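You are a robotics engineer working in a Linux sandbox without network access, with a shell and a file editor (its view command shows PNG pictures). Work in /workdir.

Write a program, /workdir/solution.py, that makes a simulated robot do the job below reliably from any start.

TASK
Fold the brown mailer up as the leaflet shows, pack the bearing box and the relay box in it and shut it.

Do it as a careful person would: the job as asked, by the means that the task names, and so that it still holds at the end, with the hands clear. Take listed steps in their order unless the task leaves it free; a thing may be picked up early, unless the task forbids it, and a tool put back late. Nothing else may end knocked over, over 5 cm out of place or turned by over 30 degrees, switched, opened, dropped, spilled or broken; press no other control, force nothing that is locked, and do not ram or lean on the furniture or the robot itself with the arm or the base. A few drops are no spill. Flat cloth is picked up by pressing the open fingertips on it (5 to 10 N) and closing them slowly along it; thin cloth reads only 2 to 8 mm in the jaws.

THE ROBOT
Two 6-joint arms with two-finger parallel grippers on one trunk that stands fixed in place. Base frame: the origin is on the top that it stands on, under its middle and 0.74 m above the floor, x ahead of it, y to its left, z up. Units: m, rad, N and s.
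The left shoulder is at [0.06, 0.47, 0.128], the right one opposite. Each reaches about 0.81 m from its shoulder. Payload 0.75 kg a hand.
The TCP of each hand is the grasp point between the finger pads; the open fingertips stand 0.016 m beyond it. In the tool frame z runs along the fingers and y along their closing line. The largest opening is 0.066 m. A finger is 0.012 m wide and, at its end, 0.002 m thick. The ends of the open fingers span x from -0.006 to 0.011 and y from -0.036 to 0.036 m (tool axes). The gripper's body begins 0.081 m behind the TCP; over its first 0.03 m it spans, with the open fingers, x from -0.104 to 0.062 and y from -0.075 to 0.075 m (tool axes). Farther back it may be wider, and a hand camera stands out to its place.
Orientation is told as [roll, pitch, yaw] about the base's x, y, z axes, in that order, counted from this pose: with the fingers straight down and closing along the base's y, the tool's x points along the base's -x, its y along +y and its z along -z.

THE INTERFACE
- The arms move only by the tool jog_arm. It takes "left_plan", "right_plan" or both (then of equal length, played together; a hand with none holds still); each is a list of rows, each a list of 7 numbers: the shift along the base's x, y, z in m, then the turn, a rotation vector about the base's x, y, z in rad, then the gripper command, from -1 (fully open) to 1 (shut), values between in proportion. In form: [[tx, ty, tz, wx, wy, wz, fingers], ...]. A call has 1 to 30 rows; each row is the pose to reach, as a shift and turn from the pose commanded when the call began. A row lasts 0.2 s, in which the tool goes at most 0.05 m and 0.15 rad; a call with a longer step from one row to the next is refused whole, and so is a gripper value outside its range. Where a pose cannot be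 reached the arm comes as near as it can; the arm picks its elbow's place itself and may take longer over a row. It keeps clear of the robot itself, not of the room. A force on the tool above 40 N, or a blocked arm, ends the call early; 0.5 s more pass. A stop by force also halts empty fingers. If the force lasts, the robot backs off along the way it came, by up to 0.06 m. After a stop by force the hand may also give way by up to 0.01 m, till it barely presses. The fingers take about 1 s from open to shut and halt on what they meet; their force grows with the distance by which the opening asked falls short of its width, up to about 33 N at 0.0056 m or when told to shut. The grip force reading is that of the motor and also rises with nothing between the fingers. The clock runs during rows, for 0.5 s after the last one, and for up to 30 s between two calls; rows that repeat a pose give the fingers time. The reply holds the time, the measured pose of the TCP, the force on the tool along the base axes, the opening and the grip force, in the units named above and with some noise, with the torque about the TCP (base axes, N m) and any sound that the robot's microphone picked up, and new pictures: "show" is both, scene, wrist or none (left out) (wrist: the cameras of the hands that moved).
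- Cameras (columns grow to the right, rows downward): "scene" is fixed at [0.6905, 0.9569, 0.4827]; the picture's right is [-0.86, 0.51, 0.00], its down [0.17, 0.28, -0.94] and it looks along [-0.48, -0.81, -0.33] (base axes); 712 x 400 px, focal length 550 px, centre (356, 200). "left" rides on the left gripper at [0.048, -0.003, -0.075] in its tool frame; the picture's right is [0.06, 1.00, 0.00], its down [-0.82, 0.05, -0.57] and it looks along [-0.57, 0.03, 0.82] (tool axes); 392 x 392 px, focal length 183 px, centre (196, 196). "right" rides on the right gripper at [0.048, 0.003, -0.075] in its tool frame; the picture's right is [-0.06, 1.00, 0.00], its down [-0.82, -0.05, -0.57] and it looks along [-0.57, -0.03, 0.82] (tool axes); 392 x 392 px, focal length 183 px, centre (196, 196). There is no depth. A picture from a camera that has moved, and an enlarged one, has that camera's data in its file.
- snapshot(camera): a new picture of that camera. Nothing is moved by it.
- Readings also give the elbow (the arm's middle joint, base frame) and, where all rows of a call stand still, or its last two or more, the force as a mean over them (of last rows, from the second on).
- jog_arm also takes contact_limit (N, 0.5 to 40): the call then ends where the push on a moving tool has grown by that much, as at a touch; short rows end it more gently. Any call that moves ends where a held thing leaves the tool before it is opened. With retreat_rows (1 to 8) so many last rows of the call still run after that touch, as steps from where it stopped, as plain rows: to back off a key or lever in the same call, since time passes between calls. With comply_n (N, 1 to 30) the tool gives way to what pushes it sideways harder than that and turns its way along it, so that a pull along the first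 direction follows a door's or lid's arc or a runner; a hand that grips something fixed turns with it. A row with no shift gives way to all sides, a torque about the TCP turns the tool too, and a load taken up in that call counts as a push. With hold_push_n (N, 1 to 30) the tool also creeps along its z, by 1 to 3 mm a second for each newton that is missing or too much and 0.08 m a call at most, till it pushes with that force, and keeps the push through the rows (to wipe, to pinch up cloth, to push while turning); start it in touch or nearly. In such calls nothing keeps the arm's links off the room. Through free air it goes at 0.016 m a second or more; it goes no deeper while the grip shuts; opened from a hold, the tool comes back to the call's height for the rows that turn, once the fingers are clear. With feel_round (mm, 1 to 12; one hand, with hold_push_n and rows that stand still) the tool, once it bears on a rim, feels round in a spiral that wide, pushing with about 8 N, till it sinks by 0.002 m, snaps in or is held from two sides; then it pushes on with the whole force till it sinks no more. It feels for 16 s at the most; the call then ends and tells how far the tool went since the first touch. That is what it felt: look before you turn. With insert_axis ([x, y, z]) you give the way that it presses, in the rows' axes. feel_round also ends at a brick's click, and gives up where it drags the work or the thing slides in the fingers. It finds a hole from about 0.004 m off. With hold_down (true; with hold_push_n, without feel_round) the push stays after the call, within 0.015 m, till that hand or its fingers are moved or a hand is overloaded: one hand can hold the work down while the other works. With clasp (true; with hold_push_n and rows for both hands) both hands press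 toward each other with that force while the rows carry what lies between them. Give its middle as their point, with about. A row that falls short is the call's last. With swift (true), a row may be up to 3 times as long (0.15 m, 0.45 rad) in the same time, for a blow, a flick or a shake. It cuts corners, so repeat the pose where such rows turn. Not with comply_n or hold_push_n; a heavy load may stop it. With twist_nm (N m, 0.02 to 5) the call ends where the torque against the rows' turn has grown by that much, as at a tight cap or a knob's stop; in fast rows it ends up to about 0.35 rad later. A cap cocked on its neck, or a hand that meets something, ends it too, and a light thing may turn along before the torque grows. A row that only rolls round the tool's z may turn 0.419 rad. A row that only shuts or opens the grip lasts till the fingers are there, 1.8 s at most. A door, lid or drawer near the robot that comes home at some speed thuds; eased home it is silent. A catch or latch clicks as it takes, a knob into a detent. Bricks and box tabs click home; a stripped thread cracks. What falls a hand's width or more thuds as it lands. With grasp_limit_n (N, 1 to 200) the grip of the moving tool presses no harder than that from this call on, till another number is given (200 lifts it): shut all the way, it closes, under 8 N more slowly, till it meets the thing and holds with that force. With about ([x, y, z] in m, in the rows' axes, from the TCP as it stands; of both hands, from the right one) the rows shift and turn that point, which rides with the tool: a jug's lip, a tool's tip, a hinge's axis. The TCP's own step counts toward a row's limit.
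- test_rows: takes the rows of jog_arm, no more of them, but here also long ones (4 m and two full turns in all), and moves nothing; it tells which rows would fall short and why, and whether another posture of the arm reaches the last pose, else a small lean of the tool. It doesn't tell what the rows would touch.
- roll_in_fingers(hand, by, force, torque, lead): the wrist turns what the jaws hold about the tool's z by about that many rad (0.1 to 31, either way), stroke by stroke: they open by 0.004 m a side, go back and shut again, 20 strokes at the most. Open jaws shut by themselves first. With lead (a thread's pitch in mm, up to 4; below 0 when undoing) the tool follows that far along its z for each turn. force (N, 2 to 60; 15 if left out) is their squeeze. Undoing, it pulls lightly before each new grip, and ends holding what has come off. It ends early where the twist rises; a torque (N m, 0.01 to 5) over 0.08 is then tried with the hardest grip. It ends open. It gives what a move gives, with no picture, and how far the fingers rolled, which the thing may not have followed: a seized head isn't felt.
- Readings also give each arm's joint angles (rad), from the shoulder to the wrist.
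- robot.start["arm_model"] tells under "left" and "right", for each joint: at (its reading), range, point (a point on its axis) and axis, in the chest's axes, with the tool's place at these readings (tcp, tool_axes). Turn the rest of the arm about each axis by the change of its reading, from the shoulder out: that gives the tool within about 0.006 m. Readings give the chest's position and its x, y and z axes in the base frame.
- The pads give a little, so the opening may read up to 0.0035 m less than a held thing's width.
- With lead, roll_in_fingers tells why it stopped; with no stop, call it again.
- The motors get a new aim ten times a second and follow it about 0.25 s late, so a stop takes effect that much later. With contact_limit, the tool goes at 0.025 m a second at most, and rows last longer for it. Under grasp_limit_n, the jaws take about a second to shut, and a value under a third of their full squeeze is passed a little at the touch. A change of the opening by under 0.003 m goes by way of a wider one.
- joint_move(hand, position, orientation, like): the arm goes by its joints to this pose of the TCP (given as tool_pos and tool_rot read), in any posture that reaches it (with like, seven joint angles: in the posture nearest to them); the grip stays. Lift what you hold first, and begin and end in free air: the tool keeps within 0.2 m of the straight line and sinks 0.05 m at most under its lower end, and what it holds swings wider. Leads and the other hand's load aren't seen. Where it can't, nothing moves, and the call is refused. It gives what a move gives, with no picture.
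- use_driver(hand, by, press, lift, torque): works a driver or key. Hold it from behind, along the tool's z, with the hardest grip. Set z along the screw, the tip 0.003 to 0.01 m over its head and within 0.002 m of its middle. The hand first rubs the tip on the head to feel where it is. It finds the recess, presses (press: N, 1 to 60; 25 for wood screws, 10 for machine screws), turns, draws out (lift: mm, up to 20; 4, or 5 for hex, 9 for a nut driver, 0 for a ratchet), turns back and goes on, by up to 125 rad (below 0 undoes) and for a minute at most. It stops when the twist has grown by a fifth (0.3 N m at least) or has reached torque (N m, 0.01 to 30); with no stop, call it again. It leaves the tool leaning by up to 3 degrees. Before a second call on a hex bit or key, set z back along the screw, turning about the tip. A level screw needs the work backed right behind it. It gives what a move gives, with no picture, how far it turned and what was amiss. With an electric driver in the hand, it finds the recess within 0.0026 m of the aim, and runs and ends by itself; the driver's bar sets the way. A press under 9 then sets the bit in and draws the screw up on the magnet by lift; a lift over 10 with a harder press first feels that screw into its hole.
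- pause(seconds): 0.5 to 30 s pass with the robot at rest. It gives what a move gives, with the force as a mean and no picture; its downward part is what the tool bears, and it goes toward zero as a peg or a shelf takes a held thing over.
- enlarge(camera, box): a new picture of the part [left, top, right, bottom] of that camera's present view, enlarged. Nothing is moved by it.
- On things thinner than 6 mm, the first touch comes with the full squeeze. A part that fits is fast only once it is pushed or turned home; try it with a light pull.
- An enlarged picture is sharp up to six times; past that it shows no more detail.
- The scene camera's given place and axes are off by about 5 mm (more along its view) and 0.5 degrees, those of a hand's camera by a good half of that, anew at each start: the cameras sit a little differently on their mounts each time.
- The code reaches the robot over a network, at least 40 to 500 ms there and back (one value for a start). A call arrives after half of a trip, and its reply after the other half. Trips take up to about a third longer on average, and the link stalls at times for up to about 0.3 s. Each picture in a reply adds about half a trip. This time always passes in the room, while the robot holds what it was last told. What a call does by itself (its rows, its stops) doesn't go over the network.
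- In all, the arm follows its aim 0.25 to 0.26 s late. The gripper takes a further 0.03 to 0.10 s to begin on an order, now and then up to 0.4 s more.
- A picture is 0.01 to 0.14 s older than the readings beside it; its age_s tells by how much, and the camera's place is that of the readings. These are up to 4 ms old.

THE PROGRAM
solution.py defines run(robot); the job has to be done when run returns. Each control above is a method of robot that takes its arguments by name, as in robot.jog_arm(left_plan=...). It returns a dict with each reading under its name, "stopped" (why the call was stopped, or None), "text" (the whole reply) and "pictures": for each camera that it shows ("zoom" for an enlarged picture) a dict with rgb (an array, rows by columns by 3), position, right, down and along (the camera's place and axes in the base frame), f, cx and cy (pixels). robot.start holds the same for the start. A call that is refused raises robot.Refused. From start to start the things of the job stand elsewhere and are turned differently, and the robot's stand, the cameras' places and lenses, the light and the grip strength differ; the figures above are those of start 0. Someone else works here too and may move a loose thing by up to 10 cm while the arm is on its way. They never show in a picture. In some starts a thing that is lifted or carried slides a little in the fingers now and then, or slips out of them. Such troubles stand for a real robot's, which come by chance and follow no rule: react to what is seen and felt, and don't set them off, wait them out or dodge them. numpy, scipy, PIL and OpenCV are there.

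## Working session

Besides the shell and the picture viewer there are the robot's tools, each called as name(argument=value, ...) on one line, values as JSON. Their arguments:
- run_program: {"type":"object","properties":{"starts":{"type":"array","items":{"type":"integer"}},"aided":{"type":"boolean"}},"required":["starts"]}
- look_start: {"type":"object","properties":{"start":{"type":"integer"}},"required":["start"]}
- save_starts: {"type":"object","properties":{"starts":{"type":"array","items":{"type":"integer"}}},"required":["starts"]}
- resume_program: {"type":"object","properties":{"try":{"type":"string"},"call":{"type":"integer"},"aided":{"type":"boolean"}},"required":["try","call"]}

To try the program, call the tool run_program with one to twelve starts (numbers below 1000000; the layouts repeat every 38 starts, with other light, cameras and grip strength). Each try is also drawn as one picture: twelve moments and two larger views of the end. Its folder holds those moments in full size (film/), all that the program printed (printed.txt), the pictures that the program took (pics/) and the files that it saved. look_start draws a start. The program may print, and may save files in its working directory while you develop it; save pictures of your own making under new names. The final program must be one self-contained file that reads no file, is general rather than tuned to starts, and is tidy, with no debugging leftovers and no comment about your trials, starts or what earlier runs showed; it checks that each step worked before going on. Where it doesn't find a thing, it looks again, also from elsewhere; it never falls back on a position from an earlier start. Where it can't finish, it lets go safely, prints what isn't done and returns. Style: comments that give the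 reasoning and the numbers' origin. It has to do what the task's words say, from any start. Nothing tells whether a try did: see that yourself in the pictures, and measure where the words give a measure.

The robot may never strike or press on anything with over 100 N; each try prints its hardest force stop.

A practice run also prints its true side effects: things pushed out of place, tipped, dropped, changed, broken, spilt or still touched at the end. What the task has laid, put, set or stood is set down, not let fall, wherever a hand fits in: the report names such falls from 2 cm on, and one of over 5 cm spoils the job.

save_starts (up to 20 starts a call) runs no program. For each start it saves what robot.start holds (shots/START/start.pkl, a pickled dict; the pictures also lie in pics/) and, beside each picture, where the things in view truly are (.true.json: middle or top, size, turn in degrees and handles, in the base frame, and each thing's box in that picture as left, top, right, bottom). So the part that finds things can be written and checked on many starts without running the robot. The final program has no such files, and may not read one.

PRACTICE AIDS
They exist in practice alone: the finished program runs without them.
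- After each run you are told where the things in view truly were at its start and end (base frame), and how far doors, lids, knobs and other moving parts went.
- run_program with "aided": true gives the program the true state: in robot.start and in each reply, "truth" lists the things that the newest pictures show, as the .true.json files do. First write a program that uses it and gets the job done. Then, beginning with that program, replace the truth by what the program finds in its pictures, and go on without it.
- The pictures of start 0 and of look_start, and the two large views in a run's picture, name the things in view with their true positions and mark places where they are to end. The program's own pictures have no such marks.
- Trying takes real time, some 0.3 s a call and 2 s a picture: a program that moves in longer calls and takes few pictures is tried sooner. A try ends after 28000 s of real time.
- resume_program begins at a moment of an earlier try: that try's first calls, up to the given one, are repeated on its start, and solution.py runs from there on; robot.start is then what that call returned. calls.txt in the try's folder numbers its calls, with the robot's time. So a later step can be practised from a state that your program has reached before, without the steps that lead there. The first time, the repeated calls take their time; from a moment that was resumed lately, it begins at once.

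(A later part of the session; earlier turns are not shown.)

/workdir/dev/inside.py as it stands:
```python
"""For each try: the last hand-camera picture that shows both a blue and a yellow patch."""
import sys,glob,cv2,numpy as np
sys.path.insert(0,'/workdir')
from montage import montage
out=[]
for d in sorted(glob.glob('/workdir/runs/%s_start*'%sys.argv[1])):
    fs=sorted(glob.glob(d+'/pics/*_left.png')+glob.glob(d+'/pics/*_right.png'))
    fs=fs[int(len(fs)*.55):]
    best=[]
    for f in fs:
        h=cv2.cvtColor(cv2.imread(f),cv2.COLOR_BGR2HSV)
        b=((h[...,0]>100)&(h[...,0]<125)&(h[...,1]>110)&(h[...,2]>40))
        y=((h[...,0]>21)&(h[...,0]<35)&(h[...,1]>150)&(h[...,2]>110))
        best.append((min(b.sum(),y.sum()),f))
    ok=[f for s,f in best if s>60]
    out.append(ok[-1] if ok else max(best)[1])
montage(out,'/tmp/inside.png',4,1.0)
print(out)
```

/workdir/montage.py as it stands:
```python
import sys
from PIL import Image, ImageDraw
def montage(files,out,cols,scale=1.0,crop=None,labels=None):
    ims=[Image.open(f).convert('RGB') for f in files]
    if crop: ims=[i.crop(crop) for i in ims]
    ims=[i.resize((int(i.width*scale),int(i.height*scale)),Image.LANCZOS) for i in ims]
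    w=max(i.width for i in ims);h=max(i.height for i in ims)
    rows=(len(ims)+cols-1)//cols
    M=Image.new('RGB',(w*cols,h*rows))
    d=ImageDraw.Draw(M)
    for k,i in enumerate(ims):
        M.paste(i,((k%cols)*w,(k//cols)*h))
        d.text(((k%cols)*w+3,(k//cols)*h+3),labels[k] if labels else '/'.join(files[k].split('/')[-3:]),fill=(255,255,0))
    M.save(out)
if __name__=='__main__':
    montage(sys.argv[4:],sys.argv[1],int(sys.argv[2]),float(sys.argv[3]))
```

```bash
cd /workdir && python3 dev/inside.py 112; grep -n -i "stop\|force" runs/112_start7604/calls.txt | head; grep -n -i "stop\|force" runs/112_start7610/calls.txt | head; ls runs/112_start7604/film; sed -n 1,5p runs/112_start7604/calls.txt
```

```text
['/workdir/runs/112_start7601/pics/439_left.png', '/workdir/runs/112_start7604/pics/455_left.png', '/workdir/runs/112_start7607/pics/433_left.png', '/workdir/runs/112_start7610/pics/471_left.png', '/workdir/runs/112_start7613/pics/436_left.png', '/workdir/runs/112_start7618/pics/467_left.png', '/workdir/runs/112_start7622/pics/468_left.png', '/workdir/runs/112_start7625/pics/468_left.png', '/workdir/runs/112_start7628/pics/451_left.png', '/workdir/runs/112_start7631/pics/458_left.png', '/workdir/runs/112_start7633/pics/438_left.png', '/workdir/runs/112_start7636/pics/450_left.png']
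00_0s.png
01_26s.png
02_70s.png
03_94s.png
04_157s.png
05_196s.png
06_280s.png
07_356s.png
08_507s.png
09_632s.png
10_830s.png
11_875s.png
1 3.2 s jog_arm
2 3.4 s snapshot
3 3.6 s snapshot
4 3.8 s enlarge
5 8.6 s jog_arm
```

View /tmp/inside.png

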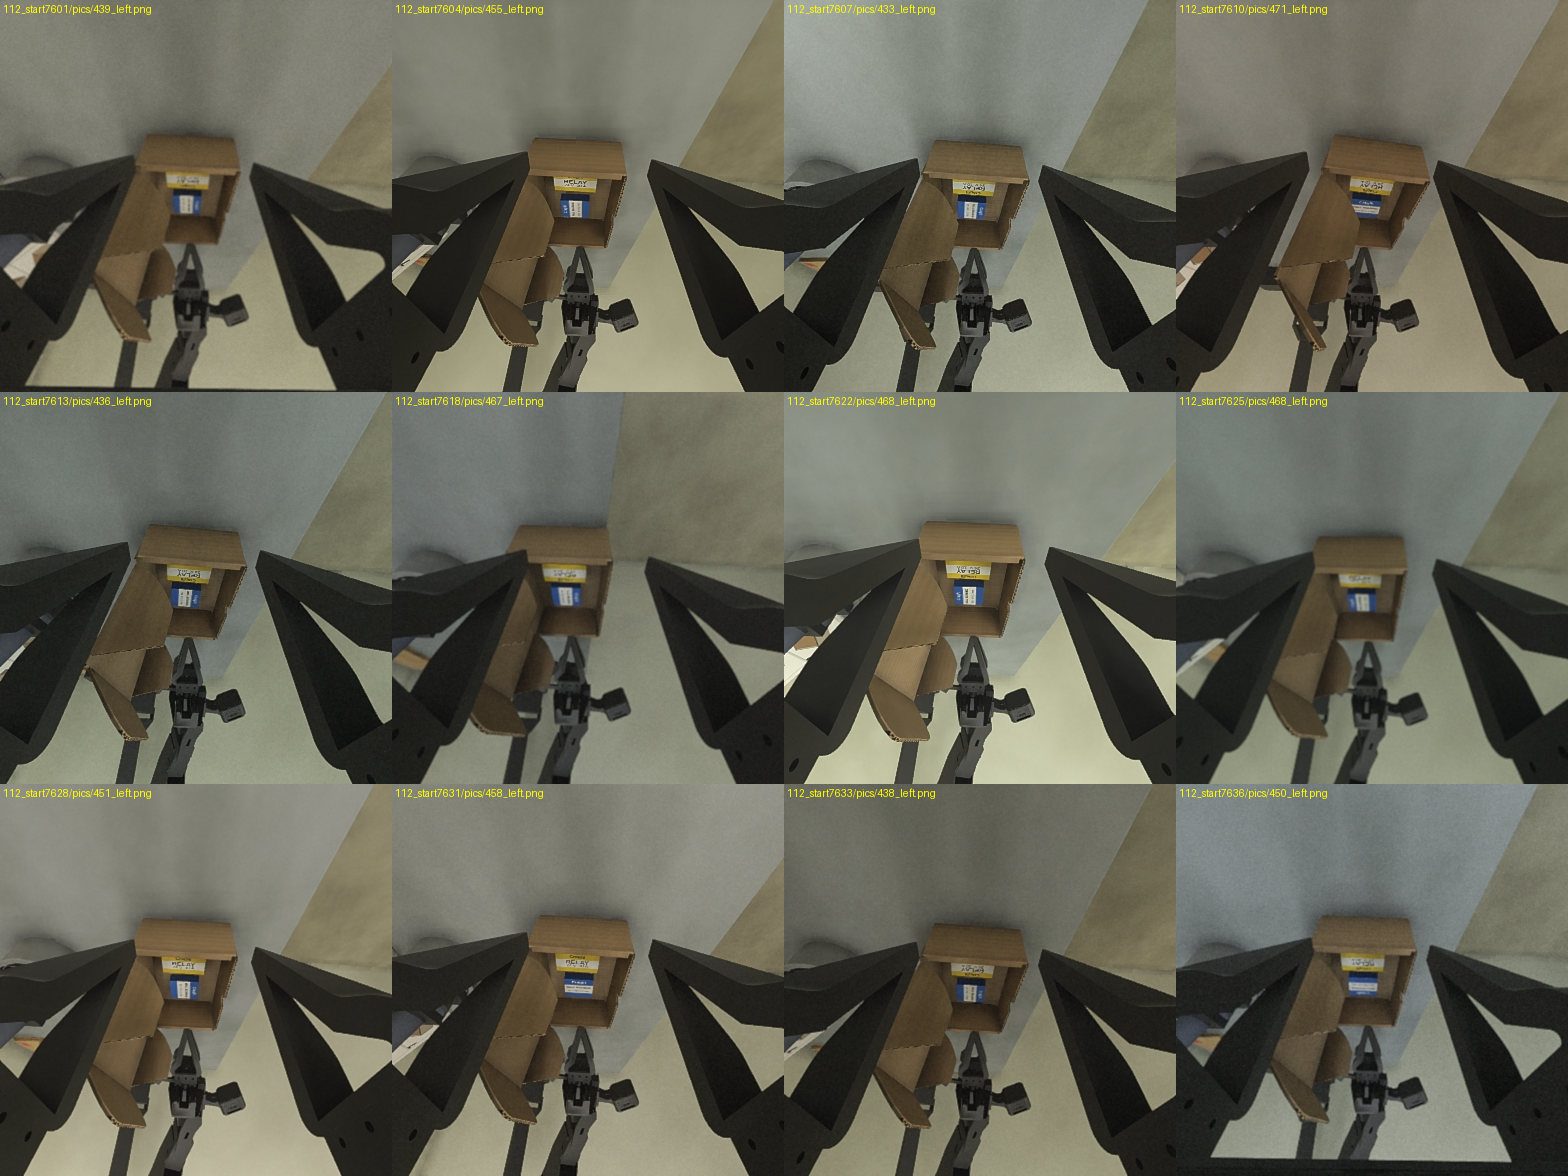

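```bash
cd /workdir && awk '{$1="";$2="";$3="";print}' runs/112_start7604/calls.txt | sort | uniq -c; awk '{$1="";$2="";$3="";print}' runs/112_start7610/calls.txt | sort | uniq -c; ls runs/112_start7604; python3 montage.py /tmp/ends.png 3 0.8 runs/112_start7610/film/11_*.png runs/112_start7613/film/11_*.png runs/112_start7628/film/11_*.png; cat src/p3_move.py
```

```text
     47    enlarge
    313    jog_arm
      4    pause
     79    snapshot
     47    enlarge
    323    jog_arm
      4    pause
     81    snapshot
calls.txt
film
film.png
pics
printed.txt
solution.py


# -------------------------------------------------------------------- moving

NO_PUSH = (0, 0, 0)
OPEN = 66


class Goal(namedtuple("Goal", "x y z spin out back gap finger push",
                      defaults=(0, 0, 0, OPEN, 0, NO_PUSH))):
    """A pose of the fingertips, told for the left hand; the right hand mirrors it in x.

    At spin 0 the jaws close along y, at 90 along x. The hand leans away from the
    mailer's middle by out and toward the lid by back. finger says which point is
    meant: 0 is between the fingertips; 1 is the front (spin 0) or outer (spin 90)
    fingertip and -1 the other one. push is the force to exert there.
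    """

    def but(self, **changes):
        return self._replace(**changes)

    def by(self, x=0, y=0, z=0, **changes):
        return self._replace(x=self.x + x, y=self.y + y, z=self.z + z, **changes)

    def toward(self, other, share):
        return Goal(*(a + (np.asarray(b) - a) * share for a, b in zip(self, other)))

    @property
    def place(self):
        return np.array(self[:3], float)

    @property
    def axes(self):
        return Rotation.from_euler("XYZ", [-self.back, self.out, self.spin], True).as_matrix()

    @property
    def point(self):
        """The point that is meant, in tool axes: the fingertips end 16 mm beyond the TCP."""
        return np.array([2.5, self.finger * self.gap / 2, 16])


def leaning(axes):
    back, out, spin = Rotation.from_matrix(axes).as_euler("XYZ", True)
    return dict(spin=wrap(spin - 40) + 40, out=out, back=-back)


class Arm:
    """One arm's kinematics, with its sag, friction and softness made up for."""

    JOINTS = [0, 1, 3, 4, 5, 6]                              # the third reading is no joint
    SAG = np.array([0, 2.8, 2, 12, 8, 0]) * 1e-3             # rad per N m of own weight
    FRICTION = np.array([3, 9, 8, 4.5, 4.7, 3.5]) * 1e-3     # rad by which a joint trails
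    SOFTNESS = np.array([20, 3.8, 4, 16, 26, 100]) * 1e-3    # rad per N m of load
    BACKMOST = -0.22    # rad; a wall can stand so near that the upper arm meets it at -0.3

    def __init__(self, start, name):
        self.name, self.side, self.mark = name, *((1, "+") if name == "left" else (-1, "-"))
        model = start["arm_model"][name]
        chest = pose(np.array(start["chest axes"]).T, np.array(start["chest position"]) * 1000)
        self.zero = np.array(model["at"])[self.JOINTS]
        self.range = np.array(model["range"])[self.JOINTS]
        self.points = carry(chest, np.array(model["point"])[self.JOINTS] * 1000)
        self.axes = unit(np.array(model["axis"])[self.JOINTS] @ chest[:3, :3].T)
        axes = Rotation.from_matrix(chest[:3, :3] @ np.array(model["tool_axes"]).T).as_matrix()
        self.tool = pose(axes, carry(chest, np.array(model["tcp"]) * 1000))
        self.offsets, self.mount = np.zeros(6), np.eye(4)    # found by Rig.calibrate
        self.goal = Goal(0, 0, 0)
        self.read(start)
        self.rest()
        self.commanded = self.forward(self.joints - 0.8 * self.sag(self.joints))[0]

    def forward(self, joints):
        """The tool's pose, and each joint's point and axis."""
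        frame, points, axes = np.eye(4), [], []
        for point, axis, angle in zip(self.points, self.axes, joints - self.zero):
            points.append(carry(frame, point))
            axes.append(frame[:3, :3] @ axis)
            frame = frame @ hinge(point, axis * angle)
        return frame @ self.tool, np.array(points), np.array(axes)

    def solve(self, target, joints):
        for _ in range(40):
            tool, points, axes = self.forward(joints)
            error = np.r_[(target - tool)[:3, 3] / 1000, turn_between(tool, target)]
            if abs(error).max() < 1e-5:
                break
            slopes = np.c_[np.cross(axes, tool[:3, 3] - points) / 1000, axes]
            step = np.linalg.solve(slopes @ slopes.T + 1e-6 * np.eye(6), slopes @ error)
            joints = joints + step * min(1, 0.4 / abs(step).max())
        return joints

    def sag(self, joints):
        tool, points, axes = self.forward(joints)
        masses = ((1, 0.8, 0.3 * points[1] + 0.7 * points[2]), (2, 0.75, (points[2] + points[4]) / 2),
                  (5, 0.9, points[4] + 90 * tool[:3, 2] - 10 * tool[:3, 0]))
        return self.SAG * sum((np.cross(centre - points, -9.81e-3 * kg * Z_AXIS) * axes).sum(1)
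                              * (np.arange(6) <= link) for link, kg, centre in masses)

    def read(self, reply):
        axes = Rotation.from_euler("xyz", reply[self.name + "_tool_rot"]).as_matrix() * (-1, 1, -1)
        self.reading = pose(axes, np.array(reply[self.name + "_tool_pos"]) * 1000)
        coarse = np.array(reply[self.name + "_joint angles"])[self.JOINTS]
        fine = self.solve(self.reading, coarse)
        self.joints = fine if abs(fine - coarse).max() < 0.02 else coarse
        self.width = reply[self.name + "_grip_width"] * 1000
        self.actual = self.forward(self.joints + self.offsets)[0]

    def rest(self):
        """Take the place where the hand is as its aim."""
        self.aim, self.aimed_joints = self.actual, self.joints
        self.goal = self.goal.but(push=NO_PUSH)
        self.lead, self.bias = np.zeros(6), np.zeros(3)

    def pose_of(self, goal, frame):
        flip = np.array([self.side, 1, 1])
        axes = flip[:, None] * goal.axes * (1, -self.side, -1)
        return frame @ pose(axes, goal.place * flip - axes @ (goal.point * (1, self.side, 1)))

    def goal_of(self, tool, frame, **changes):
        goal, flip, local = self.goal.but(**changes), np.array([self.side, 1, 1]), inverse(frame) @ tool
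        x, y, z = carry(local, goal.point * (1, self.side, 1)) * flip
        axes = flip[:, None] * local[:3, :3] * (1, -self.side, -1)
        return goal.but(x=x, y=y, z=z, **leaning(axes))

    def hulls(self):
        """Corners of boxes round the gripper, the wrist and the forearm."""
        points, cube = self.forward(self.joints + self.offsets)[1], grid(*[(-35, 35)] * 3)
        body = np.r_[grid((-104, 62), (-75, 75), (-81, -150)), grid((0,), (-36, 36), (16,))]
        links = ((carry(self.actual, (0, 0, -150)), points[4]), (points[4], points[2]))
        return [carry(self.actual, body)] + [np.r_[a + cube, b + cube] for a, b in links]

    def command(self, goal, frame):
        """The pose to ask for so that the fingertips truly reach the goal and push there."""
        for _ in range(6):
            self.goal, self.aim = goal, self.pose_of(goal, frame)
            target = pose(self.aim[:3, :3], self.aim[:3, 3] + self.bias)
            joints = self.solve(target, self.aimed_joints + self.offsets) - self.offsets
            # Leaning the hand inward brings the upper arm forward, about degree for degree.
            strain = np.degrees(self.BACKMOST - joints[1])
            if strain < 0.3:
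                break
            goal = goal.but(out=goal.out - min(20, strain))
        joints = np.clip(joints, self.range[:, 0] + 0.05, self.range[:, 1] - 0.05)
        self.lead = np.clip(self.lead + 5 * (joints - self.aimed_joints), -self.FRICTION, self.FRICTION)
        self.aimed_joints = joints
        tool, points, axes = self.forward(joints + self.offsets)
        force = frame[:3, :3] @ np.multiply(goal.push, (self.side, 1, 1))
        levers = (carry(tool, goal.point * (1, self.side, 1)) - points) / 1000
        torques = (np.cross(levers, force) * axes).sum(1)
        return self.forward(joints + self.lead - self.sag(joints) + self.SOFTNESS * torques)[0]


# Where the mailer is worked on: between the arms, its lid toward the robot, and
# just far enough out for a hand that leans back by 57 degrees to clear the mast.
BENCH = on_table(210, 0, 90)
HOME = Goal(160, -10, 130, out=15)    # clear of the mailer in any shape, and in full view of it


class Rig:
    """The two arms and the cameras, and what is believed about the mailer."""

    def __init__(self, robot):
        self.robot = robot
        self.arms = self.left, self.right = Arm(robot.start, "left"), Arm(robot.start, "right")
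        self.scene = View(robot.start["pictures"]["scene"], camera_pose(robot.start["pictures"]["scene"]))
        self.mailer = Mailer(BENCH)
        self.tones, self.views = {}, []
        self.clicks = self.stops = 0

    def other(self, arm):
        return self.right if arm is self.left else self.left

    def call(self, control, **arguments):
        reply = getattr(self.robot, control)(**arguments)
        self.clicks += sum(line.count("click") for line in reply["text"].splitlines()
                           if line.startswith("heard"))
        if "left_tool_pos" in reply:
            for arm in self.arms:
                arm.read(reply)
        return reply

    def wait(self, seconds):
        self.call("pause", seconds=seconds)

    def here(self, arm, frame=None, **changes):
        """The hand's last goal, moved to where the fingertips have really got."""
        frame = self.mailer.frame if frame is None else frame
        x, y, z = arm.goal_of(arm.actual, frame).place
        return arm.goal_of(arm.aim, frame).but(x=x, y=y, z=z).but(**changes)

    def go(self, plans, speed=125, dwell=0, trim=0, frame=None, **options):
        """Move hands through their goals at speed mm/s; False if something stopped them.

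        dwell is the number of rows (0.2 s) to stay at the end. With trim, that share
        of the error left at the end is taken off the moves that follow.
        """
        frame = self.mailer.frame if frame is None else frame
        paths = {}
        for arm, goals in plans.items():
            goals, paths[arm] = [goals] if isinstance(goals, Goal) else goals, []
            last = arm.goal_of(arm.aim, frame, finger=goals[0].finger)
            for goal in goals:
                # A row takes at most 7.5 degrees, 14 mm of opening and 8 N.
                count = int(0.999 * max(
                    norm(goal.place - last.place) * 5 / speed, abs(goal.gap - last.gap) / 14,
                    norm(np.subtract(goal[3:6], last[3:6])) / 7.5,
                    norm(np.subtract(goal.push, last.push)) / 8)) + 1
                paths[arm] += [last.toward(goal, (k + 1) / count) for k in range(count)]
                last = goal
        count = max(map(len, paths.values())) + dwell
        rows = [{arm: (arm.command(path[min(k, len(path) - 1)], frame), arm.goal.gap)
                 for arm, path in paths.items()} for k in range(count)]
        arrived = self.play(rows, options)
        for arm in plans:
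            if arrived:
                arm.bias = np.clip(arm.bias + trim * (arm.aim - arm.actual)[:3, 3], -25, 25)
        return arrived

    def play(self, rows, options):
        """Send rows, each {arm: (pose, opening)}, in calls of 30."""
        while rows:
            rows = self.in_short_steps(rows)
            batch, plans = rows[:30], {}
            for arm in batch[0]:
                plans[arm.name + "_plan"] = [
                    np.r_[(row[arm][0] - arm.commanded)[:3, 3] / 1000,
                          turn_between(arm.commanded, row[arm][0]),
                          np.clip(1 - 2 * row[arm][1] / OPEN, -1, 1)].round(6).tolist() for row in batch]
            reply = self.call("jog_arm", **plans, **options)
            if not reply["stopped"] and "out of reach" not in reply["text"]:
                for arm in batch[0]:
                    arm.commanded = batch[-1][arm][0]
                rows = rows[30:]
                continue
            standing = {arm: (arm.commanded, arm.goal.gap) for arm in self.arms}
            for arm in self.arms:
                arm.commanded = arm.reading
            # A panel that gives way between the jaws is reported as a lost hold: carry on.
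            lost = re.search(r"row (\d+).*left the tool", reply["text"])
            if not lost:
                for arm in self.arms:
                    arm.rest()
                self.stops += 1
                if self.stops > 3:
                    raise Failed("the hands keep being stopped")
                return False
            rows = [{**standing, **row} for row in rows[min(int(lost[1]), len(rows) - 1):]]
        return True

    @staticmethod
    def in_short_steps(rows):
        """Split every step that exceeds the interface's 50 mm or 0.15 rad."""
        result, last = [], {arm: arm.commanded for arm in rows[0]}
        for row in rows:
            moves = {arm: (turn_between(last[arm], row[arm][0]), (row[arm][0] - last[arm])[:3, 3])
                     for arm in row}
            count = int(max(max(norm(spin) / 0.147, norm(shift) / 49) for spin, shift in moves.values())) + 1
            for share in np.arange(1, count + 1) / count:
                result.append({arm: (pose(turn(spin * share) @ last[arm][:3, :3],
                                          last[arm][:3, 3] + shift * share), row[arm][1])
                               for arm, (spin, shift) in moves.items()})
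            last = {arm: row[arm][0] for arm in row}
        return result

    def press(self, goals, force, frame=None):
        """Set fingertips down on a surface and press; the joints' give sets the force."""
        frame = self.mailer.frame if frame is None else frame
        for height in (30, 20, 20):
            self.go({arm: [goal.by(z=height), goal.by(z=8)] for arm, goal in goals.items()},
                    trim=0.6, frame=frame)
            if all(norm((arm.aim - arm.actual)[:2, 3]) < 2.5 for arm in goals):
                break
        self.go({arm: [goal.by(z=1), goal.but(push=(0, 0, -8))] for arm, goal in goals.items()},
                20, frame=frame)
        for arm in goals:
            # Aiming at where the surface turned out to be is no way back up: the friction stays as it is.
            lead = arm.lead
            arm.command(self.here(arm, frame), frame)
            arm.lead = lead
        self.go({arm: arm.goal.but(push=force) for arm in goals}, frame=frame)

    def lift(self, arms, height=40, frame=None, **options):
        """Take the push off first, or the hand's spring would flick the work away."""
        eased = {arm: self.here(arm, frame, push=NO_PUSH) for arm in arms}
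        self.go({arm: [goal, goal.by(z=height)] for arm, goal in eased.items()}, frame=frame, **options)

    def hand_view(self, arm):
        picture = self.call("snapshot", camera=arm.name)["pictures"][arm.name]
        camera = arm.actual @ inverse(arm.reading) @ camera_pose(picture) @ arm.mount
        return View(picture, camera, self.tones.get(arm.name), self.other(arm).hulls()[:1])

    def scene_view(self, middle=None):
        """The scene camera, enlarged to 0.9 mm a pixel like a hand's camera."""
        middle = carry(self.mailer.frame, (0, 30, 60)) if middle is None else middle
        half = np.array([320, 180]) * self.scene.focal / norm(middle - self.scene.camera[:3, 3])
        half = np.minimum(half, self.scene.centre)
        pixel = np.clip(self.scene.project(middle), half, 2 * self.scene.centre - half)
        box = [int(value) for value in (*(pixel - half), *(pixel + half))]
        picture = self.call("enlarge", camera="scene", box=box)["pictures"]["zoom"]
        hulls = self.left.hulls() + self.right.hulls()
        return View(picture, self.scene.camera, self.tones.get("scene"), hulls)

    def stand_back(self, arms):
        self.go({arm: HOME for arm in arms}, 175, dwell=1, trim=0.5, frame=BENCH)

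    def look(self, arms, expected=None, move=True, wary=False):
        """Update the belief from these hands' cameras and the scene camera; gives the creases' angles."""
        if move:
            self.stand_back(arms)
        for enough in (0.38, 0.35, 0.3):
            self.views = [self.hand_view(arm) for arm in arms] + [self.scene_view()]
            mailer, agreement = recognise(self.views, self.mailer, expected or {}, wary)
            if agreement > enough:
                self.mailer = mailer
                return mailer.angles
            self.go({arm: self.here(arm).by(z=25) for arm in arms}, dwell=1)
        raise Failed("the mailer was not found in the expected shape")

    def calibrate(self):
        """Find the blank, and from views of it the arms' joint offsets and the cameras' mounts."""
        for attempt in range(3):
            self.go({arm: Goal(170, 30 - 40 * attempt, 170) for arm in self.arms}, dwell=1, frame=BENCH)
            self.tones = {}
            views = [self.hand_view(arm) for arm in self.arms] + [self.scene_view(BENCH[:3, 3])]
            self.tones = {name: view.tone for name, view in zip(("left", "right", "scene"), views)}
            self.mailer = scan_place(views, Mailer(on_table(190, 0, 0)), 125 + 50 * attempt, 180)
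            shots = []
            for goal in (Goal(170, 0, 130, 70, 5, -10), Goal(130, 30, 100, 40, 25, 15), Goal(150, 20, 120),
                         Goal(130, 0, 80, -35, 20, -20), Goal(150, 10, 110, -70, 15, 5), HOME):
                self.go({arm: goal for arm in self.arms}, dwell=1, trim=0.5, frame=BENCH)
                for arm in self.arms:
                    view = self.hand_view(arm)
                    on_tool = inverse(arm.actual) @ view.camera @ inverse(arm.mount)
                    shots.append((arm, arm.joints, on_tool, view))
            self.fit_arms(shots, (15, 0.06))
            if self.fit_arms(shots, (4, 0.015)):
                view = self.scene_view()
                fit_camera(view, self.mailer, (6, 0.012))
                self.scene.camera = view.camera
                return
            for arm in self.arms:
                arm.offsets, arm.mount = np.zeros(6), np.eye(4)
        raise Failed("the flat mailer was not found")

    def fit_arms(self, shots, doubt):
        """One round of the calibration; True if most views agree on the result."""
        blank, seen = self.mailer, []
        for arm, joints, on_tool, view in shots:
            if fit_camera(view, blank, doubt).mean() > 0.3:
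                edges = find_edges(view, blank, 3)
                seen.append((arm, joints, on_tool, view.camera, edges.points[::4], edges.slopes[::4]))
        # The errors to expect: joint offsets, mount shift, mount turn; then the blank's place.
        scale = np.array(([0.015] * 3 + [0.05] * 3 + [2] * 3 + [0.005] * 3) * 2 + [15, 15, 3])

        def misfit(state):
            values = state * scale
            for arm, own in zip(self.arms, values[:24].reshape(2, 12)):
                arm.offsets, arm.mount = own[:6], pose(turn(own[9:]), own[6:9])
            self.mailer = blank.shifted(*values[24:])
            moved, errors = self.mailer.frame @ inverse(blank.frame), [state]
            for arm, joints, on_tool, camera, points, slopes in seen:
                model = arm.forward(joints + arm.offsets)[0] @ on_tool @ arm.mount
                errors.append(((carry(camera @ inverse(model) @ moved, points) - points) * slopes).sum(1))
            return np.concatenate(errors)

        errors = misfit(least_squares(misfit, np.zeros(27), loss="soft_l1", max_nfev=30).x)
        for arm, joints, on_tool, view in shots:
            view.camera = arm.forward(joints + arm.offsets)[0] @ on_tool @ arm.mount
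        for arm in self.arms:
            arm.aim = arm.actual = arm.forward(arm.joints + arm.offsets)[0]
        return len(seen) >= len(shots) - 2 and errors.std() < 1.5
```

View /workdir/runs/112_start7610/film.png

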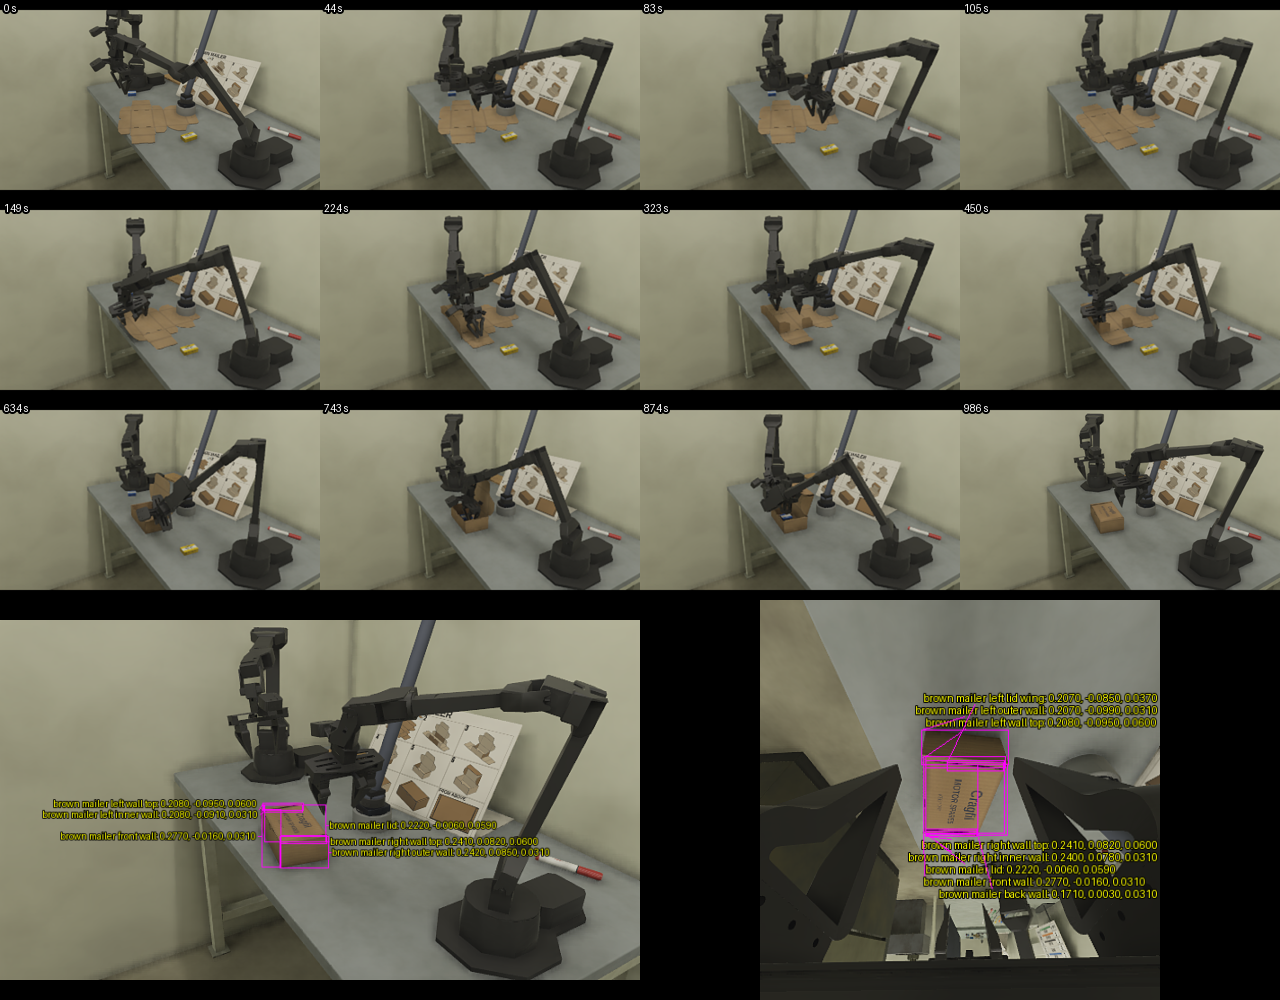

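```bash
cd /workdir && sed -n 1,420p src/p4_job.py
```

```text
# ------------------------------------------------------------------- the job

class Crease(namedtuple("Crease", "panel x y along_x along_y length")):
    """A point on a crease of the flat blank, the way out to the panel's edge, and how far that is."""

    def goal(self, out, z, lean, gap, finger, push_out=0, push_up=0):
        x, y = self.along_x, self.along_y
        return Goal(self.x + out * x, self.y + out * y, z, 90 * x, lean * x, lean * y, gap, finger,
                    (push_out * x, push_out * y, push_up))


FRONT = Crease("front", 45, -54, 0, -1, 59.5)
BACK_EAR = Crease("back ear", 90, 79, 1, 0, 50.8)
INNER = Crease("inner", 159.1, 0, 1, 0, 58.4)
WALL_TOP = Goal(90.5, -8, 62, 90, 44, 0, 12, -1)    # one fingertip on a side wall, one outside it
PIVOT = (0, 52, 0)              # middle of the smallest circle round the flat blank
BERTH = 33                      # each box's place, to either side of the tray's middle
CLEAR_OF_MAST = 327             # the flap ends 277 mm behind the middle, the mast's foot 40 mm ahead
KEEP_OUT = 116                  # the robot lets no fingertip nearer to a shoulder's axis
PICK_SPOT = (240, 20)           # beside the tray, where a hand can turn freely


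def part_way(start, end, share):
    """A pose of the blank between two others, turning about its pivot."""
    yaw = yaw_of(start) + share * wrap(yaw_of(end) - yaw_of(start))
    pivot = carry(start, PIVOT) * (1 - share) + carry(end, PIVOT) * share
    return on_table(*(pivot - carry(on_table(0, 0, yaw), PIVOT))[:2], yaw)


def front_grip(angle, gap, x, height, out=0, **more):
    """Jaws astride the front wall when that is folded by angle."""
    y, z = -54 - height * cos(angle), HALF_CARD + height * sin(angle)
    return Goal(x, y, z, 0, out, angle - 90, gap, **more)


def ear_grip(angle, gap, above=0, **more):
    """Jaws on the back ear when the back wall is raised by angle.

    The hand has room to turn along for 80 degrees; for the rest the ear pivots between the pads.
    """
    back = max(50 - angle, -30)
    y = 54 + 36 * cos(angle) - 26 * sin(angle) + above * sin(back)
    z = HALF_CARD + 36 * sin(angle) + 26 * cos(angle) + above * cos(back)
    return Goal(90, y, z, 90, 0, back, gap, **more)


class Job(Rig):
    """The steps. Each checks its result in new pictures and tries again a few times."""

    def __init__(self, robot):
        super().__init__(robot)
        self.seen = {}              # for each small box, the hand on its side and its last place
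        self.holder = None          # the hand that holds the tray by a wall's top
        self.first_x = None         # how far ahead the blank was found

    @property
    def safe_x(self):
        """The table may end 120 mm past the blank's middle; this keeps the whole floor on it."""
        return min(BENCH[0, 3], self.first_x + 60)

    def moved(self, arm, goal, frame):
        """A goal for a mailer that lay at frame, told in the present mailer's frame."""
        return arm.goal_of(arm.pose_of(goal, frame), self.mailer.frame, **goal._asdict())

    # ---- the small boxes

    @staticmethod
    def on_box(arm, item, place):
        """Shut fingertips on a box on the table, the gripper's long side away from the lid."""
        mirror = (arm.side, 1, 1)
        away = lifted(place - arm.points[0, :2]) @ BENCH[:3, :3] * mirror
        # Near the shoulder the hand leans away from it, or the gripper would meet the arm's base.
        lean = np.clip((260 - norm(away)) / 3, 0, 42)
        off_middle = max(lean / 4, KEEP_OUT - norm(away))
        x, y, _ = carry(inverse(BENCH), lifted(place)) * mirror + off_middle * unit(away)
        spin = -90 if y > 60 else 90
        if norm(away) < KEEP_OUT + OPEN / 2:    # only jaws that close along the base's rim fit here
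            spin = np.degrees(np.arctan2(-away[1], -away[0]))
        return Goal(x, y, item.size[2] + 2, spin, *(lean * unit(away))[:2], 0)

    def sight(self, arm, item, goal):
        """Look for a box from this goal. The hand goes there high up and wide of the lid."""
        def zone(spots):
            return (abs(spots - (170, 310 * arm.side)) < (290, 210)).all(-1)

        last, way = self.here(arm, BENCH), []
        if norm((goal.place - last.place)[:2]) > 40 or abs(goal.spin - last.spin) > 30:
            way = [last.but(z=max(last.z, 100))] + [g.but(x=max(g.x, 230), z=125) for g in (last, goal)]
        self.go({arm: way + [goal]}, 150, dwell=1, trim=0.7, frame=BENCH)
        return find_item(self.hand_view(arm), item, zone)

    def find(self, item):
        """Spot a box from afar, then measure it from close above, where the hand stays."""
        first, place = self.seen[item]
        lookouts = (Goal(230, -20, 130, -90, -12), Goal(230, 100, 130, -90, -15),
                    Goal(250, -110, 150, -90, -15), Goal(210, 20, 150))
        for arm in (first, self.other(first)):
            for lookout in (None, *lookouts):
                if lookout:
                    found = self.sight(arm, item, lookout)
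                    place = found and found.place
                for _ in range(3):
                    if place is not None:
                        found = self.sight(arm, item, self.on_box(arm, item, place).by(z=45, gap=OPEN))
                        if found and found.misfit < SHARP and norm(found.place - place) < 30:
                            self.seen[item] = arm, found.place
                            return arm, found
                        place = found and found.place
                place = None
        raise Failed("the %s was not found" % item.name)

    def slide(self, arm, route, frame):
        """Slide a box under a fingertip: the pad grips its top better than the ground does."""
        self.press({arm: route[0]}, (0, 0, -9), frame)
        for start, end in zip(route, route[1:]):
            drag = 3 * unit(end.place - start.place) - 9 * Z_AXIS
            self.go({arm: [start.toward(end, share).but(spin=route[0].spin, push=drag)
                           for share in (0.2, 1)]}, 60, dwell=1, frame=frame)
        self.lift([arm], 40, frame)

    def shift(self, arm, item, places):
        """Slide a box along places; one that lies at the arm's base is only drawn away from it."""
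        away = places[0] - arm.points[0, :2]
        if norm(away) < KEEP_OUT + OPEN / 2:
            places = [places[0], arm.points[0, :2] + 175 * unit(away)]
        self.slide(arm, [self.on_box(arm, item, place) for place in places], BENCH)
        self.seen[item] = arm, places[-1]

    def clear_way(self, target):
        """Slide aside any box that lies where the blank or the fingers will pass."""
        frames = [part_way(self.mailer.frame, target, share) for share in np.linspace(0, 1, 30)]
        frames += [on_table(x, 0, 90) for x in np.linspace(min(200, target[0, 3]), 335, 8)]
        free = np.ones((1200, 1200), np.uint8)      # mm, with the base's origin in the middle
        for frame in frames:
            for outline in Mailer(frame).outlines():
                cv2.fillPoly(free, [np.int32(outline[:, 1::-1] + 600)], 0)
        room = cv2.distanceTransform(free, cv2.DIST_L2, 5)
        for item, side in zip(ITEMS, (-1, 1)):
            self.seen[item] = self.left if side * self.mailer.frame[1, 0] > 0 else self.right, None
            for _ in range(5):
                arm, (_, place, _) = self.find(item)
                if room[tuple(np.int32(place + 600))] > 46:     # half a diagonal and 10 mm
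                    break
                spots = grid(np.arange(min(place[0], self.first_x - 70), max(place[0], self.first_x + 90), 5),
                             arm.side * np.arange(170, 390, 5))
                lack = np.maximum(0, 64 - room[tuple(np.int32(spots + 600).T)])
                lack += np.maximum(0, 170 - norm(spots - arm.points[0, :2]))
                self.shift(arm, item, [place, spots[np.argmin(norm(spots - place) + 10 * lack)]])
            else:
                raise Failed("the %s lies in the way" % item.name)
            self.go({arm: [arm.goal.but(z=110), Goal(230, 0, 125, arm.goal.spin)]}, 150, frame=BENCH)
            self.stand_back([arm])

    def pack(self):
        """Put each box in the nearer free half; one that is missed or lost is sought anew."""
        side = self.seen[ITEMS[0]][0].side
        for item, x in zip(ITEMS, (BERTH * side, -BERTH * side)):
            for _ in range(8):
                arm = self.pick(item)
                if arm:
                    self.put_in(arm, item, x * arm.side)
                    if self.settle(arm, item, x * arm.side):
                        break
            else:
                raise Failed("the %s is not packed" % item.name)

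    def pick(self, item):
        """Bring a box beside the tray and grip it across its width; gives the hand, or None."""
        arm, found = self.find(item)
        spot = carry(BENCH, (PICK_SPOT[0] * arm.side, PICK_SPOT[1], 0))[:2]
        if norm(found.place - spot) > 30:
            # A box that lies behind the lid's wing goes outward first.
            corner = [(found.place[0], spot[1])] if abs(found.place[1]) < abs(spot[1]) - 15 else []
            self.shift(arm, item, [found.place, *corner, spot])
            return None
        period = 90 if item.size[0] == item.size[1] else 180

        def grasp(sighting, spin):
            x, y, _ = carry(inverse(BENCH), lifted(sighting.place))
            spin += wrap((sighting.yaw - 90) * arm.side - spin, period)
            # Gripped 3 mm off its middle, the box will leave more room for the flap.
            return Goal(x * arm.side - 3 * cos(spin), y - 3 * sin(spin), 3, spin)

        goal = grasp(found, 90)
        again = self.sight(arm, item, goal.by(z=40))
        if not again or again.misfit > SHARP or norm(again.place - found.place) > 15:
            return None
        goal = grasp(again, goal.spin)
        self.go({arm: [goal.by(z=22), goal, goal.but(gap=0)]}, 60, dwell=3, frame=BENCH)
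        if self.holds(arm, item):
            return arm
        self.go({arm: [self.here(arm, BENCH, gap=OPEN), goal.by(z=60)]}, frame=BENCH)
        return None

    @staticmethod
    def holds(arm, item):
        """The pads give, so the opening reads up to 3.5 mm less than the box's width."""
        return -5 < arm.width - item.size[1] < 3

    def put_in(self, arm, item, x):
        """Carry the box low, lift it just over the wall and set it down in its half of the tray."""
        down = Goal(x, 0, 5, 90, gap=0)
        self.go({arm: [self.here(arm).by(z=14), Goal(215, -5, 17, 90, gap=0), Goal(160, -5, 17, 90, gap=0)]},
                trim=0.7)
        if self.holds(arm, item):
            self.go({arm: [down.but(x=145, y=-5, z=80), down.but(y=-5, z=80), down.but(z=25)]}, trim=0.7)
        if self.holds(arm, item):
            self.go({arm: down}, 25)
        release = self.here(arm, gap=item.size[1] + 9)
        self.go({arm: release}, dwell=2)
        self.go({arm: [release.by(z=20), release.but(y=-6, z=95)]})

    def settle(self, arm, item, x):
        """Look into the tray and nudge the box clear of where wings and flap go; False if not there."""
        def local(spots):
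            return carry(inverse(self.mailer.frame), lifted(spots))[..., :2] * (arm.side, 1)

        above, berth = Goal(x, -6, 95, 90), np.array([x, 3])
        for last in (False, False, True):
            self.go({arm: [arm.goal.but(z=95), above]}, dwell=1)
            self.look([arm], move=False)
            found = find_item(self.views[0], item, lambda spots: (abs(local(spots)) < (88, 56)).all(-1), 3)
            if last or not found or norm(local(found.place) - berth) < 7.5:
                break
            place = local(found.place)
            top = Goal(*np.clip(place, (-55, -22), (55, 28)), item.size[2] + 3, 90, 0, -15, 0)
            self.hold(self.other(arm))      # or the tray would slide along
            self.slide(arm, [top, top.by(*(berth - place))], self.mailer.frame)
            self.let_go(self.other(arm))
        self.go({arm: above.but(x=160, y=-30, z=130)})
        self.stand_back([arm])
        return bool(found)

    # ---- the blank

    def fetch_blank(self):
        """Lay the blank straight between the arms, where each hand reaches its own side."""
        self.first_x = self.mailer.frame[0, 3]
        # Never toward the leaflet, which stands just behind the flap.
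        target = on_table(max(self.safe_x, self.first_x + 5), 0, 90)
        self.clear_way(target)
        self.square_blank(target)

    def square_blank(self, target):
        """Turn and drag the flat blank to target with two fingertips, 45 degrees a stroke."""
        solid = cv2.erode(np.uint8(CHART >= 0), np.ones((25, 25)))
        spots = lifted(np.argwhere(solid[::4, ::4])[:, ::-1] * 4 - 300)
        for _ in range(10):
            self.look(self.arms)
            start = self.mailer.frame
            angle = abs(wrap(yaw_of(start) - 90))
            if angle < 3 and norm((start - target)[:2, 3]) < 7:
                return
            frames = [part_way(start, target, share) for share in np.linspace(0, 1 / (angle // 46 + 1), 7)]
            routes = {}
            for arm in self.arms:
                wanted = carry(frames[3], PIVOT) + (45, 125 * arm.side, 0)
                spot = spots[np.argmin(norm((carry(frames[3], spots) - wanted) * (1, 1.5, 1)))]
                places = [carry(inverse(BENCH) @ frame, spot) for frame in frames]
                routes[arm] = [Goal(x * arm.side, y, 4, 90, 10, gap=0) for x, y, _ in places]
            self.drag(routes, (0, 0, -11), frames[-1])
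        raise Failed("the blank could not be brought between the arms")

    def recentre(self, short=25):
        """Bring the blank back if it lies more than short mm short of the bench, or far off it."""
        x, y = (self.mailer.frame - BENCH)[:2, 3]
        if not -short < x < 65 or abs(y) > 35 or abs(yaw_of(self.mailer.frame) - 90) > 12:
            self.square_blank(BENCH)

    def drag(self, routes, push, end):
        """Press on the card and move it; sliding it over the table takes about 3 N a hand."""
        self.press({arm: route[0] for arm, route in routes.items()}, push, BENCH)
        plans = {}
        for arm, route in routes.items():
            way = route[-1].place - route[0].place
            friction = 3 * way / max(norm(way), 10)
            plans[arm] = [goal.but(z=arm.goal.z, push=friction + push) for goal in route[1:]]
        self.go(plans, 50, dwell=1, frame=BENCH)
        self.lift(self.arms, 30, BENCH)
        self.mailer.frame = end

    def pinch_up(self, arm, crease, free, force=13, squeeze=7):
        """Raise a flat panel's edge by some 15 degrees, so that a finger fits under it.

        One fingertip presses just inside the crease, the other closes lightly on
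        the edge, and the hand rolls about the first. A lean of 2.3 degrees puts the
        second just over the table. Squeezing too lightly it slips off the edge, too
        hard it jumps it, so each try varies lean, squeeze and its margin from the edge.
        """
        name = crease.panel + ("" if crease is FRONT else arm.mark)
        for attempt in range(12):
            margin, lean = (3, 2, 4, 1, 2)[attempt % 5], (2.3, 3, 3, 3.5)[attempt % 4]
            self.press({arm: crease.goal(crease.length + margin - OPEN, 4, lean, OPEN, -1)}, (0, 0, -20))
            out = (arm.goal.x - crease.x) * crease.along_x + (arm.goal.y - crease.y) * crease.along_y
            z, gap = arm.goal.z, 46
            self.go({arm: crease.goal(out, z, lean, gap, (margin - OPEN) / gap, -2, -20)},
                    dwell=3, grasp_limit_n=squeeze * (1, 0.79, 1)[attempt % 3])
            self.go({arm: [crease.goal(out, z, lean - 42.3 * share, gap, (margin + 4 * share - OPEN) / gap,
                                       2 * share - 2, (20 - force) * share - 20)
                           for share in np.linspace(0, 1, 12)[1:]]})
            self.go({arm: arm.goal.but(gap=OPEN, finger=-1)})
            self.lift([arm], 50, grasp_limit_n=200)
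            if self.look(free, {name: (-3, 15, 36)})[name] > 9:
                return
        raise Failed("the %s would not come up" % crease.panel)

    def fold_front(self):
        """Fold the front wall to nearly 150 degrees and hold it there: 0.6 of that stays."""
        arm, holder = self.left, self.right
        self.pinch_up(arm, FRONT, self.arms, force=20, squeeze=10)
        self.recentre(7)
        for _ in range(4):
            angle = self.mailer.angles["front"]
            if angle < 50:
                self.scoop_front(arm, holder, angle)
            else:
                self.go({arm: front_grip(angle, 30, 32, 90)}, trim=0.7)
                self.go({arm: [front_grip(angle, gap, 32, 40) for gap in (30, 0)]}, dwell=2)
            # Past 138 degrees the ears rest on the side flaps, and the wall has to be pushed on.
            self.go({arm: [front_grip(a, 0, 32, 40) for a in np.linspace(max(angle, 70), 138, 8)]
                     + [front_grip(143, 0, 32, 40, push=(0, 0, -10)),
                        front_grip(146, 0, 32, 40, push=(0, 0, -14))]}, dwell=3)
            self.wait(20)
            self.go({arm: [front_grip(140, 0, 32, 40, push=(0, 0, -3))]
                     + [front_grip(a, 0, 32, 40) for a in np.linspace(135, 90, 6)]
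                     + [front_grip(90, 30, 32, 40), front_grip(90, 30, 32, 90)]})
            ears = {"front ear" + mark: (-36, -12, 9) for mark in "+-"}
            if self.look(self.arms, {"front": (0, 87, 105), **ears})["front"] > 81:
                return
        raise Failed("the front wall does not stand")

    def scoop_front(self, arm, holder, angle):
        """Lift the front wall to 60 degrees on one finger and close the jaws on it."""
        crease, lean = FRONT._replace(x=32), 30
        # The fingertip passes halfway between the table and the wall's edge.
        edge = crease.length * sin(angle)
        depth = (edge + HALF_CARD - np.clip(edge / 2 + 1, 6.5, 8)) / cos(lean)

        def under(a, share=1):
            push = share * (140 / crease.length * sin(a) + 1.2 * cos(a))    # the crease takes 140 N mm
            return crease.goal(crease.length * cos(a) + HALF_CARD - depth * sin(lean),
                               crease.length * sin(a) + HALF_CARD - depth * cos(lean),
                               lean, 36, 1, -push).but(out=20)

        def against_holder(goals, **options):
            self.go({arm: goals, holder: [holder.goal.but(push=(0, -goal.push[1], -20)) for goal in goals]},
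                    250, **options)

        first = under(angle, 0)
        self.go({arm: Goal(80, -100, 70, 0, 22, -10, 40), holder: Goal(60, 28, 60, 90, 20, gap=0)})
        self.press({holder: Goal(60, 28, 4, 90, 20, gap=0)}, (0, 0, -20))
        self.go({arm: first.by(y=-14, z=30)}, trim=0.7)
        self.go({arm: first.by(y=-14)})
        against_holder([first.by(y=-6), first, under(angle, 0.5)]
                       + [under(a) for a in np.linspace(angle, 60, 7)]
                       + [front_grip(60, gap, 32, 40, 20, finger=0.85, push=(0, 2.5, 0)) for gap in (30, 20)])
        against_holder([front_grip(60, 10, 32, 40, 20, finger=0.6, push=(0, 1, 0)),
                        front_grip(60, 0, 32, 40, 20)], dwell=3)
        self.lift([holder], 30)
        self.go({holder: Goal(170, 15, 100, 90, 10, gap=0)})

    def fold_ears(self, arm):
        """Fold one side's ears while the other hand pins the blank down.

        The side flap's edge is pinched up now too, as no wall stands in the hand's way yet.
        """
        holder = self.other(arm)
        self.recentre()
        self.go({holder: Goal(135, 15, 90, 90, 10, gap=0)})
        self.press({holder: Goal(125, 15, 4, 90, 10, gap=0)}, (0, 0, -20))
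        self.look([arm])
        for crease in (INNER, BACK_EAR):
            self.go({arm: crease.goal(crease.length - 50, 90, 0, OPEN, -1)})
            self.pinch_up(arm, crease, [arm])
        for name, fold in (("back ear", self.fold_back_ear), ("front ear", self.fold_front_ear)):
            for _ in range(3):
                fold(arm, self.mailer.angles[name + arm.mark])
                if self.look([arm], {name + arm.mark: (-18, 90, 111)})[name + arm.mark] > 80:
                    break
            else:
                raise Failed("a %s does not stand square" % name)
        self.lift([holder], 80)
        self.stand_back([holder])

    def fold_back_ear(self, arm, angle):
        """One finger lifts the ear, pushes it over and presses it flat; it springs back to upright."""
        ear, lean = BACK_EAR, 20
        depth = min(ear.length * sin(angle) - 5, 13) / cos(lean)

        def at(a, lift=0, press=0):
            tilt = np.interp(a, [90, 140], [lean, 12])
            if a <= 90 - lean:
                # The ear's edge rides on the finger, whose tip is depth beyond it.
                out = ear.length * cos(a) + HALF_CARD - depth * sin(lean)
                z = ear.length * sin(a) + HALF_CARD - depth * cos(lean)
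                return ear.goal(out, z, tilt, 40, 1, -lift * cos(a))
            reach = ear.length - max(depth, 12)
            out, z = reach * cos(a) + HALF_CARD * sin(a), HALF_CARD + reach * sin(a) - HALF_CARD * cos(a)
            return ear.goal(out, z, tilt, 40, 1, -press * sin(a), press * cos(a))

        self.go({arm: [at(angle).by(x=25, z=75), at(angle).by(x=12, z=30)]}, trim=0.7)
        self.go({arm: at(angle).by(x=12)})
        self.go({arm: [at(a, lift=2.5) for a in np.linspace(min(angle, 70), 70, 6)]
                 + [at(a) for a in np.linspace(70, 172, 8)[1:]] + [at(172, press=5)]}, 40, dwell=4)
        self.go({arm: [at(a) for a in np.linspace(172, 86, 5)] + [at(86).by(x=8), at(86).by(x=8, z=50)]})

    def fold_front_ear(self, arm, angle):
        """Grip the upright ear and hold it at 160 degrees for 10 s; it springs back to square."""
        wall = self.mailer.angles["front"]

        def at(a, gap, height=34, reach=40):
            return Goal(90 + reach * cos(a), -54 - height * cos(wall) + reach * sin(a) * sin(wall),
                        HALF_CARD + height * sin(wall) + reach * sin(a) * cos(wall),
                        a, 12 * cos(a), 12 * sin(a) + wall - 90, gap)

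        self.go({arm: at(angle, 30, 80)}, trim=0.7)
        self.go({arm: [at(angle, 30), at(angle, 0)]}, dwell=2)
        self.go({arm: [at(a, 0) for a in np.linspace(angle, 162, 26)]})
```

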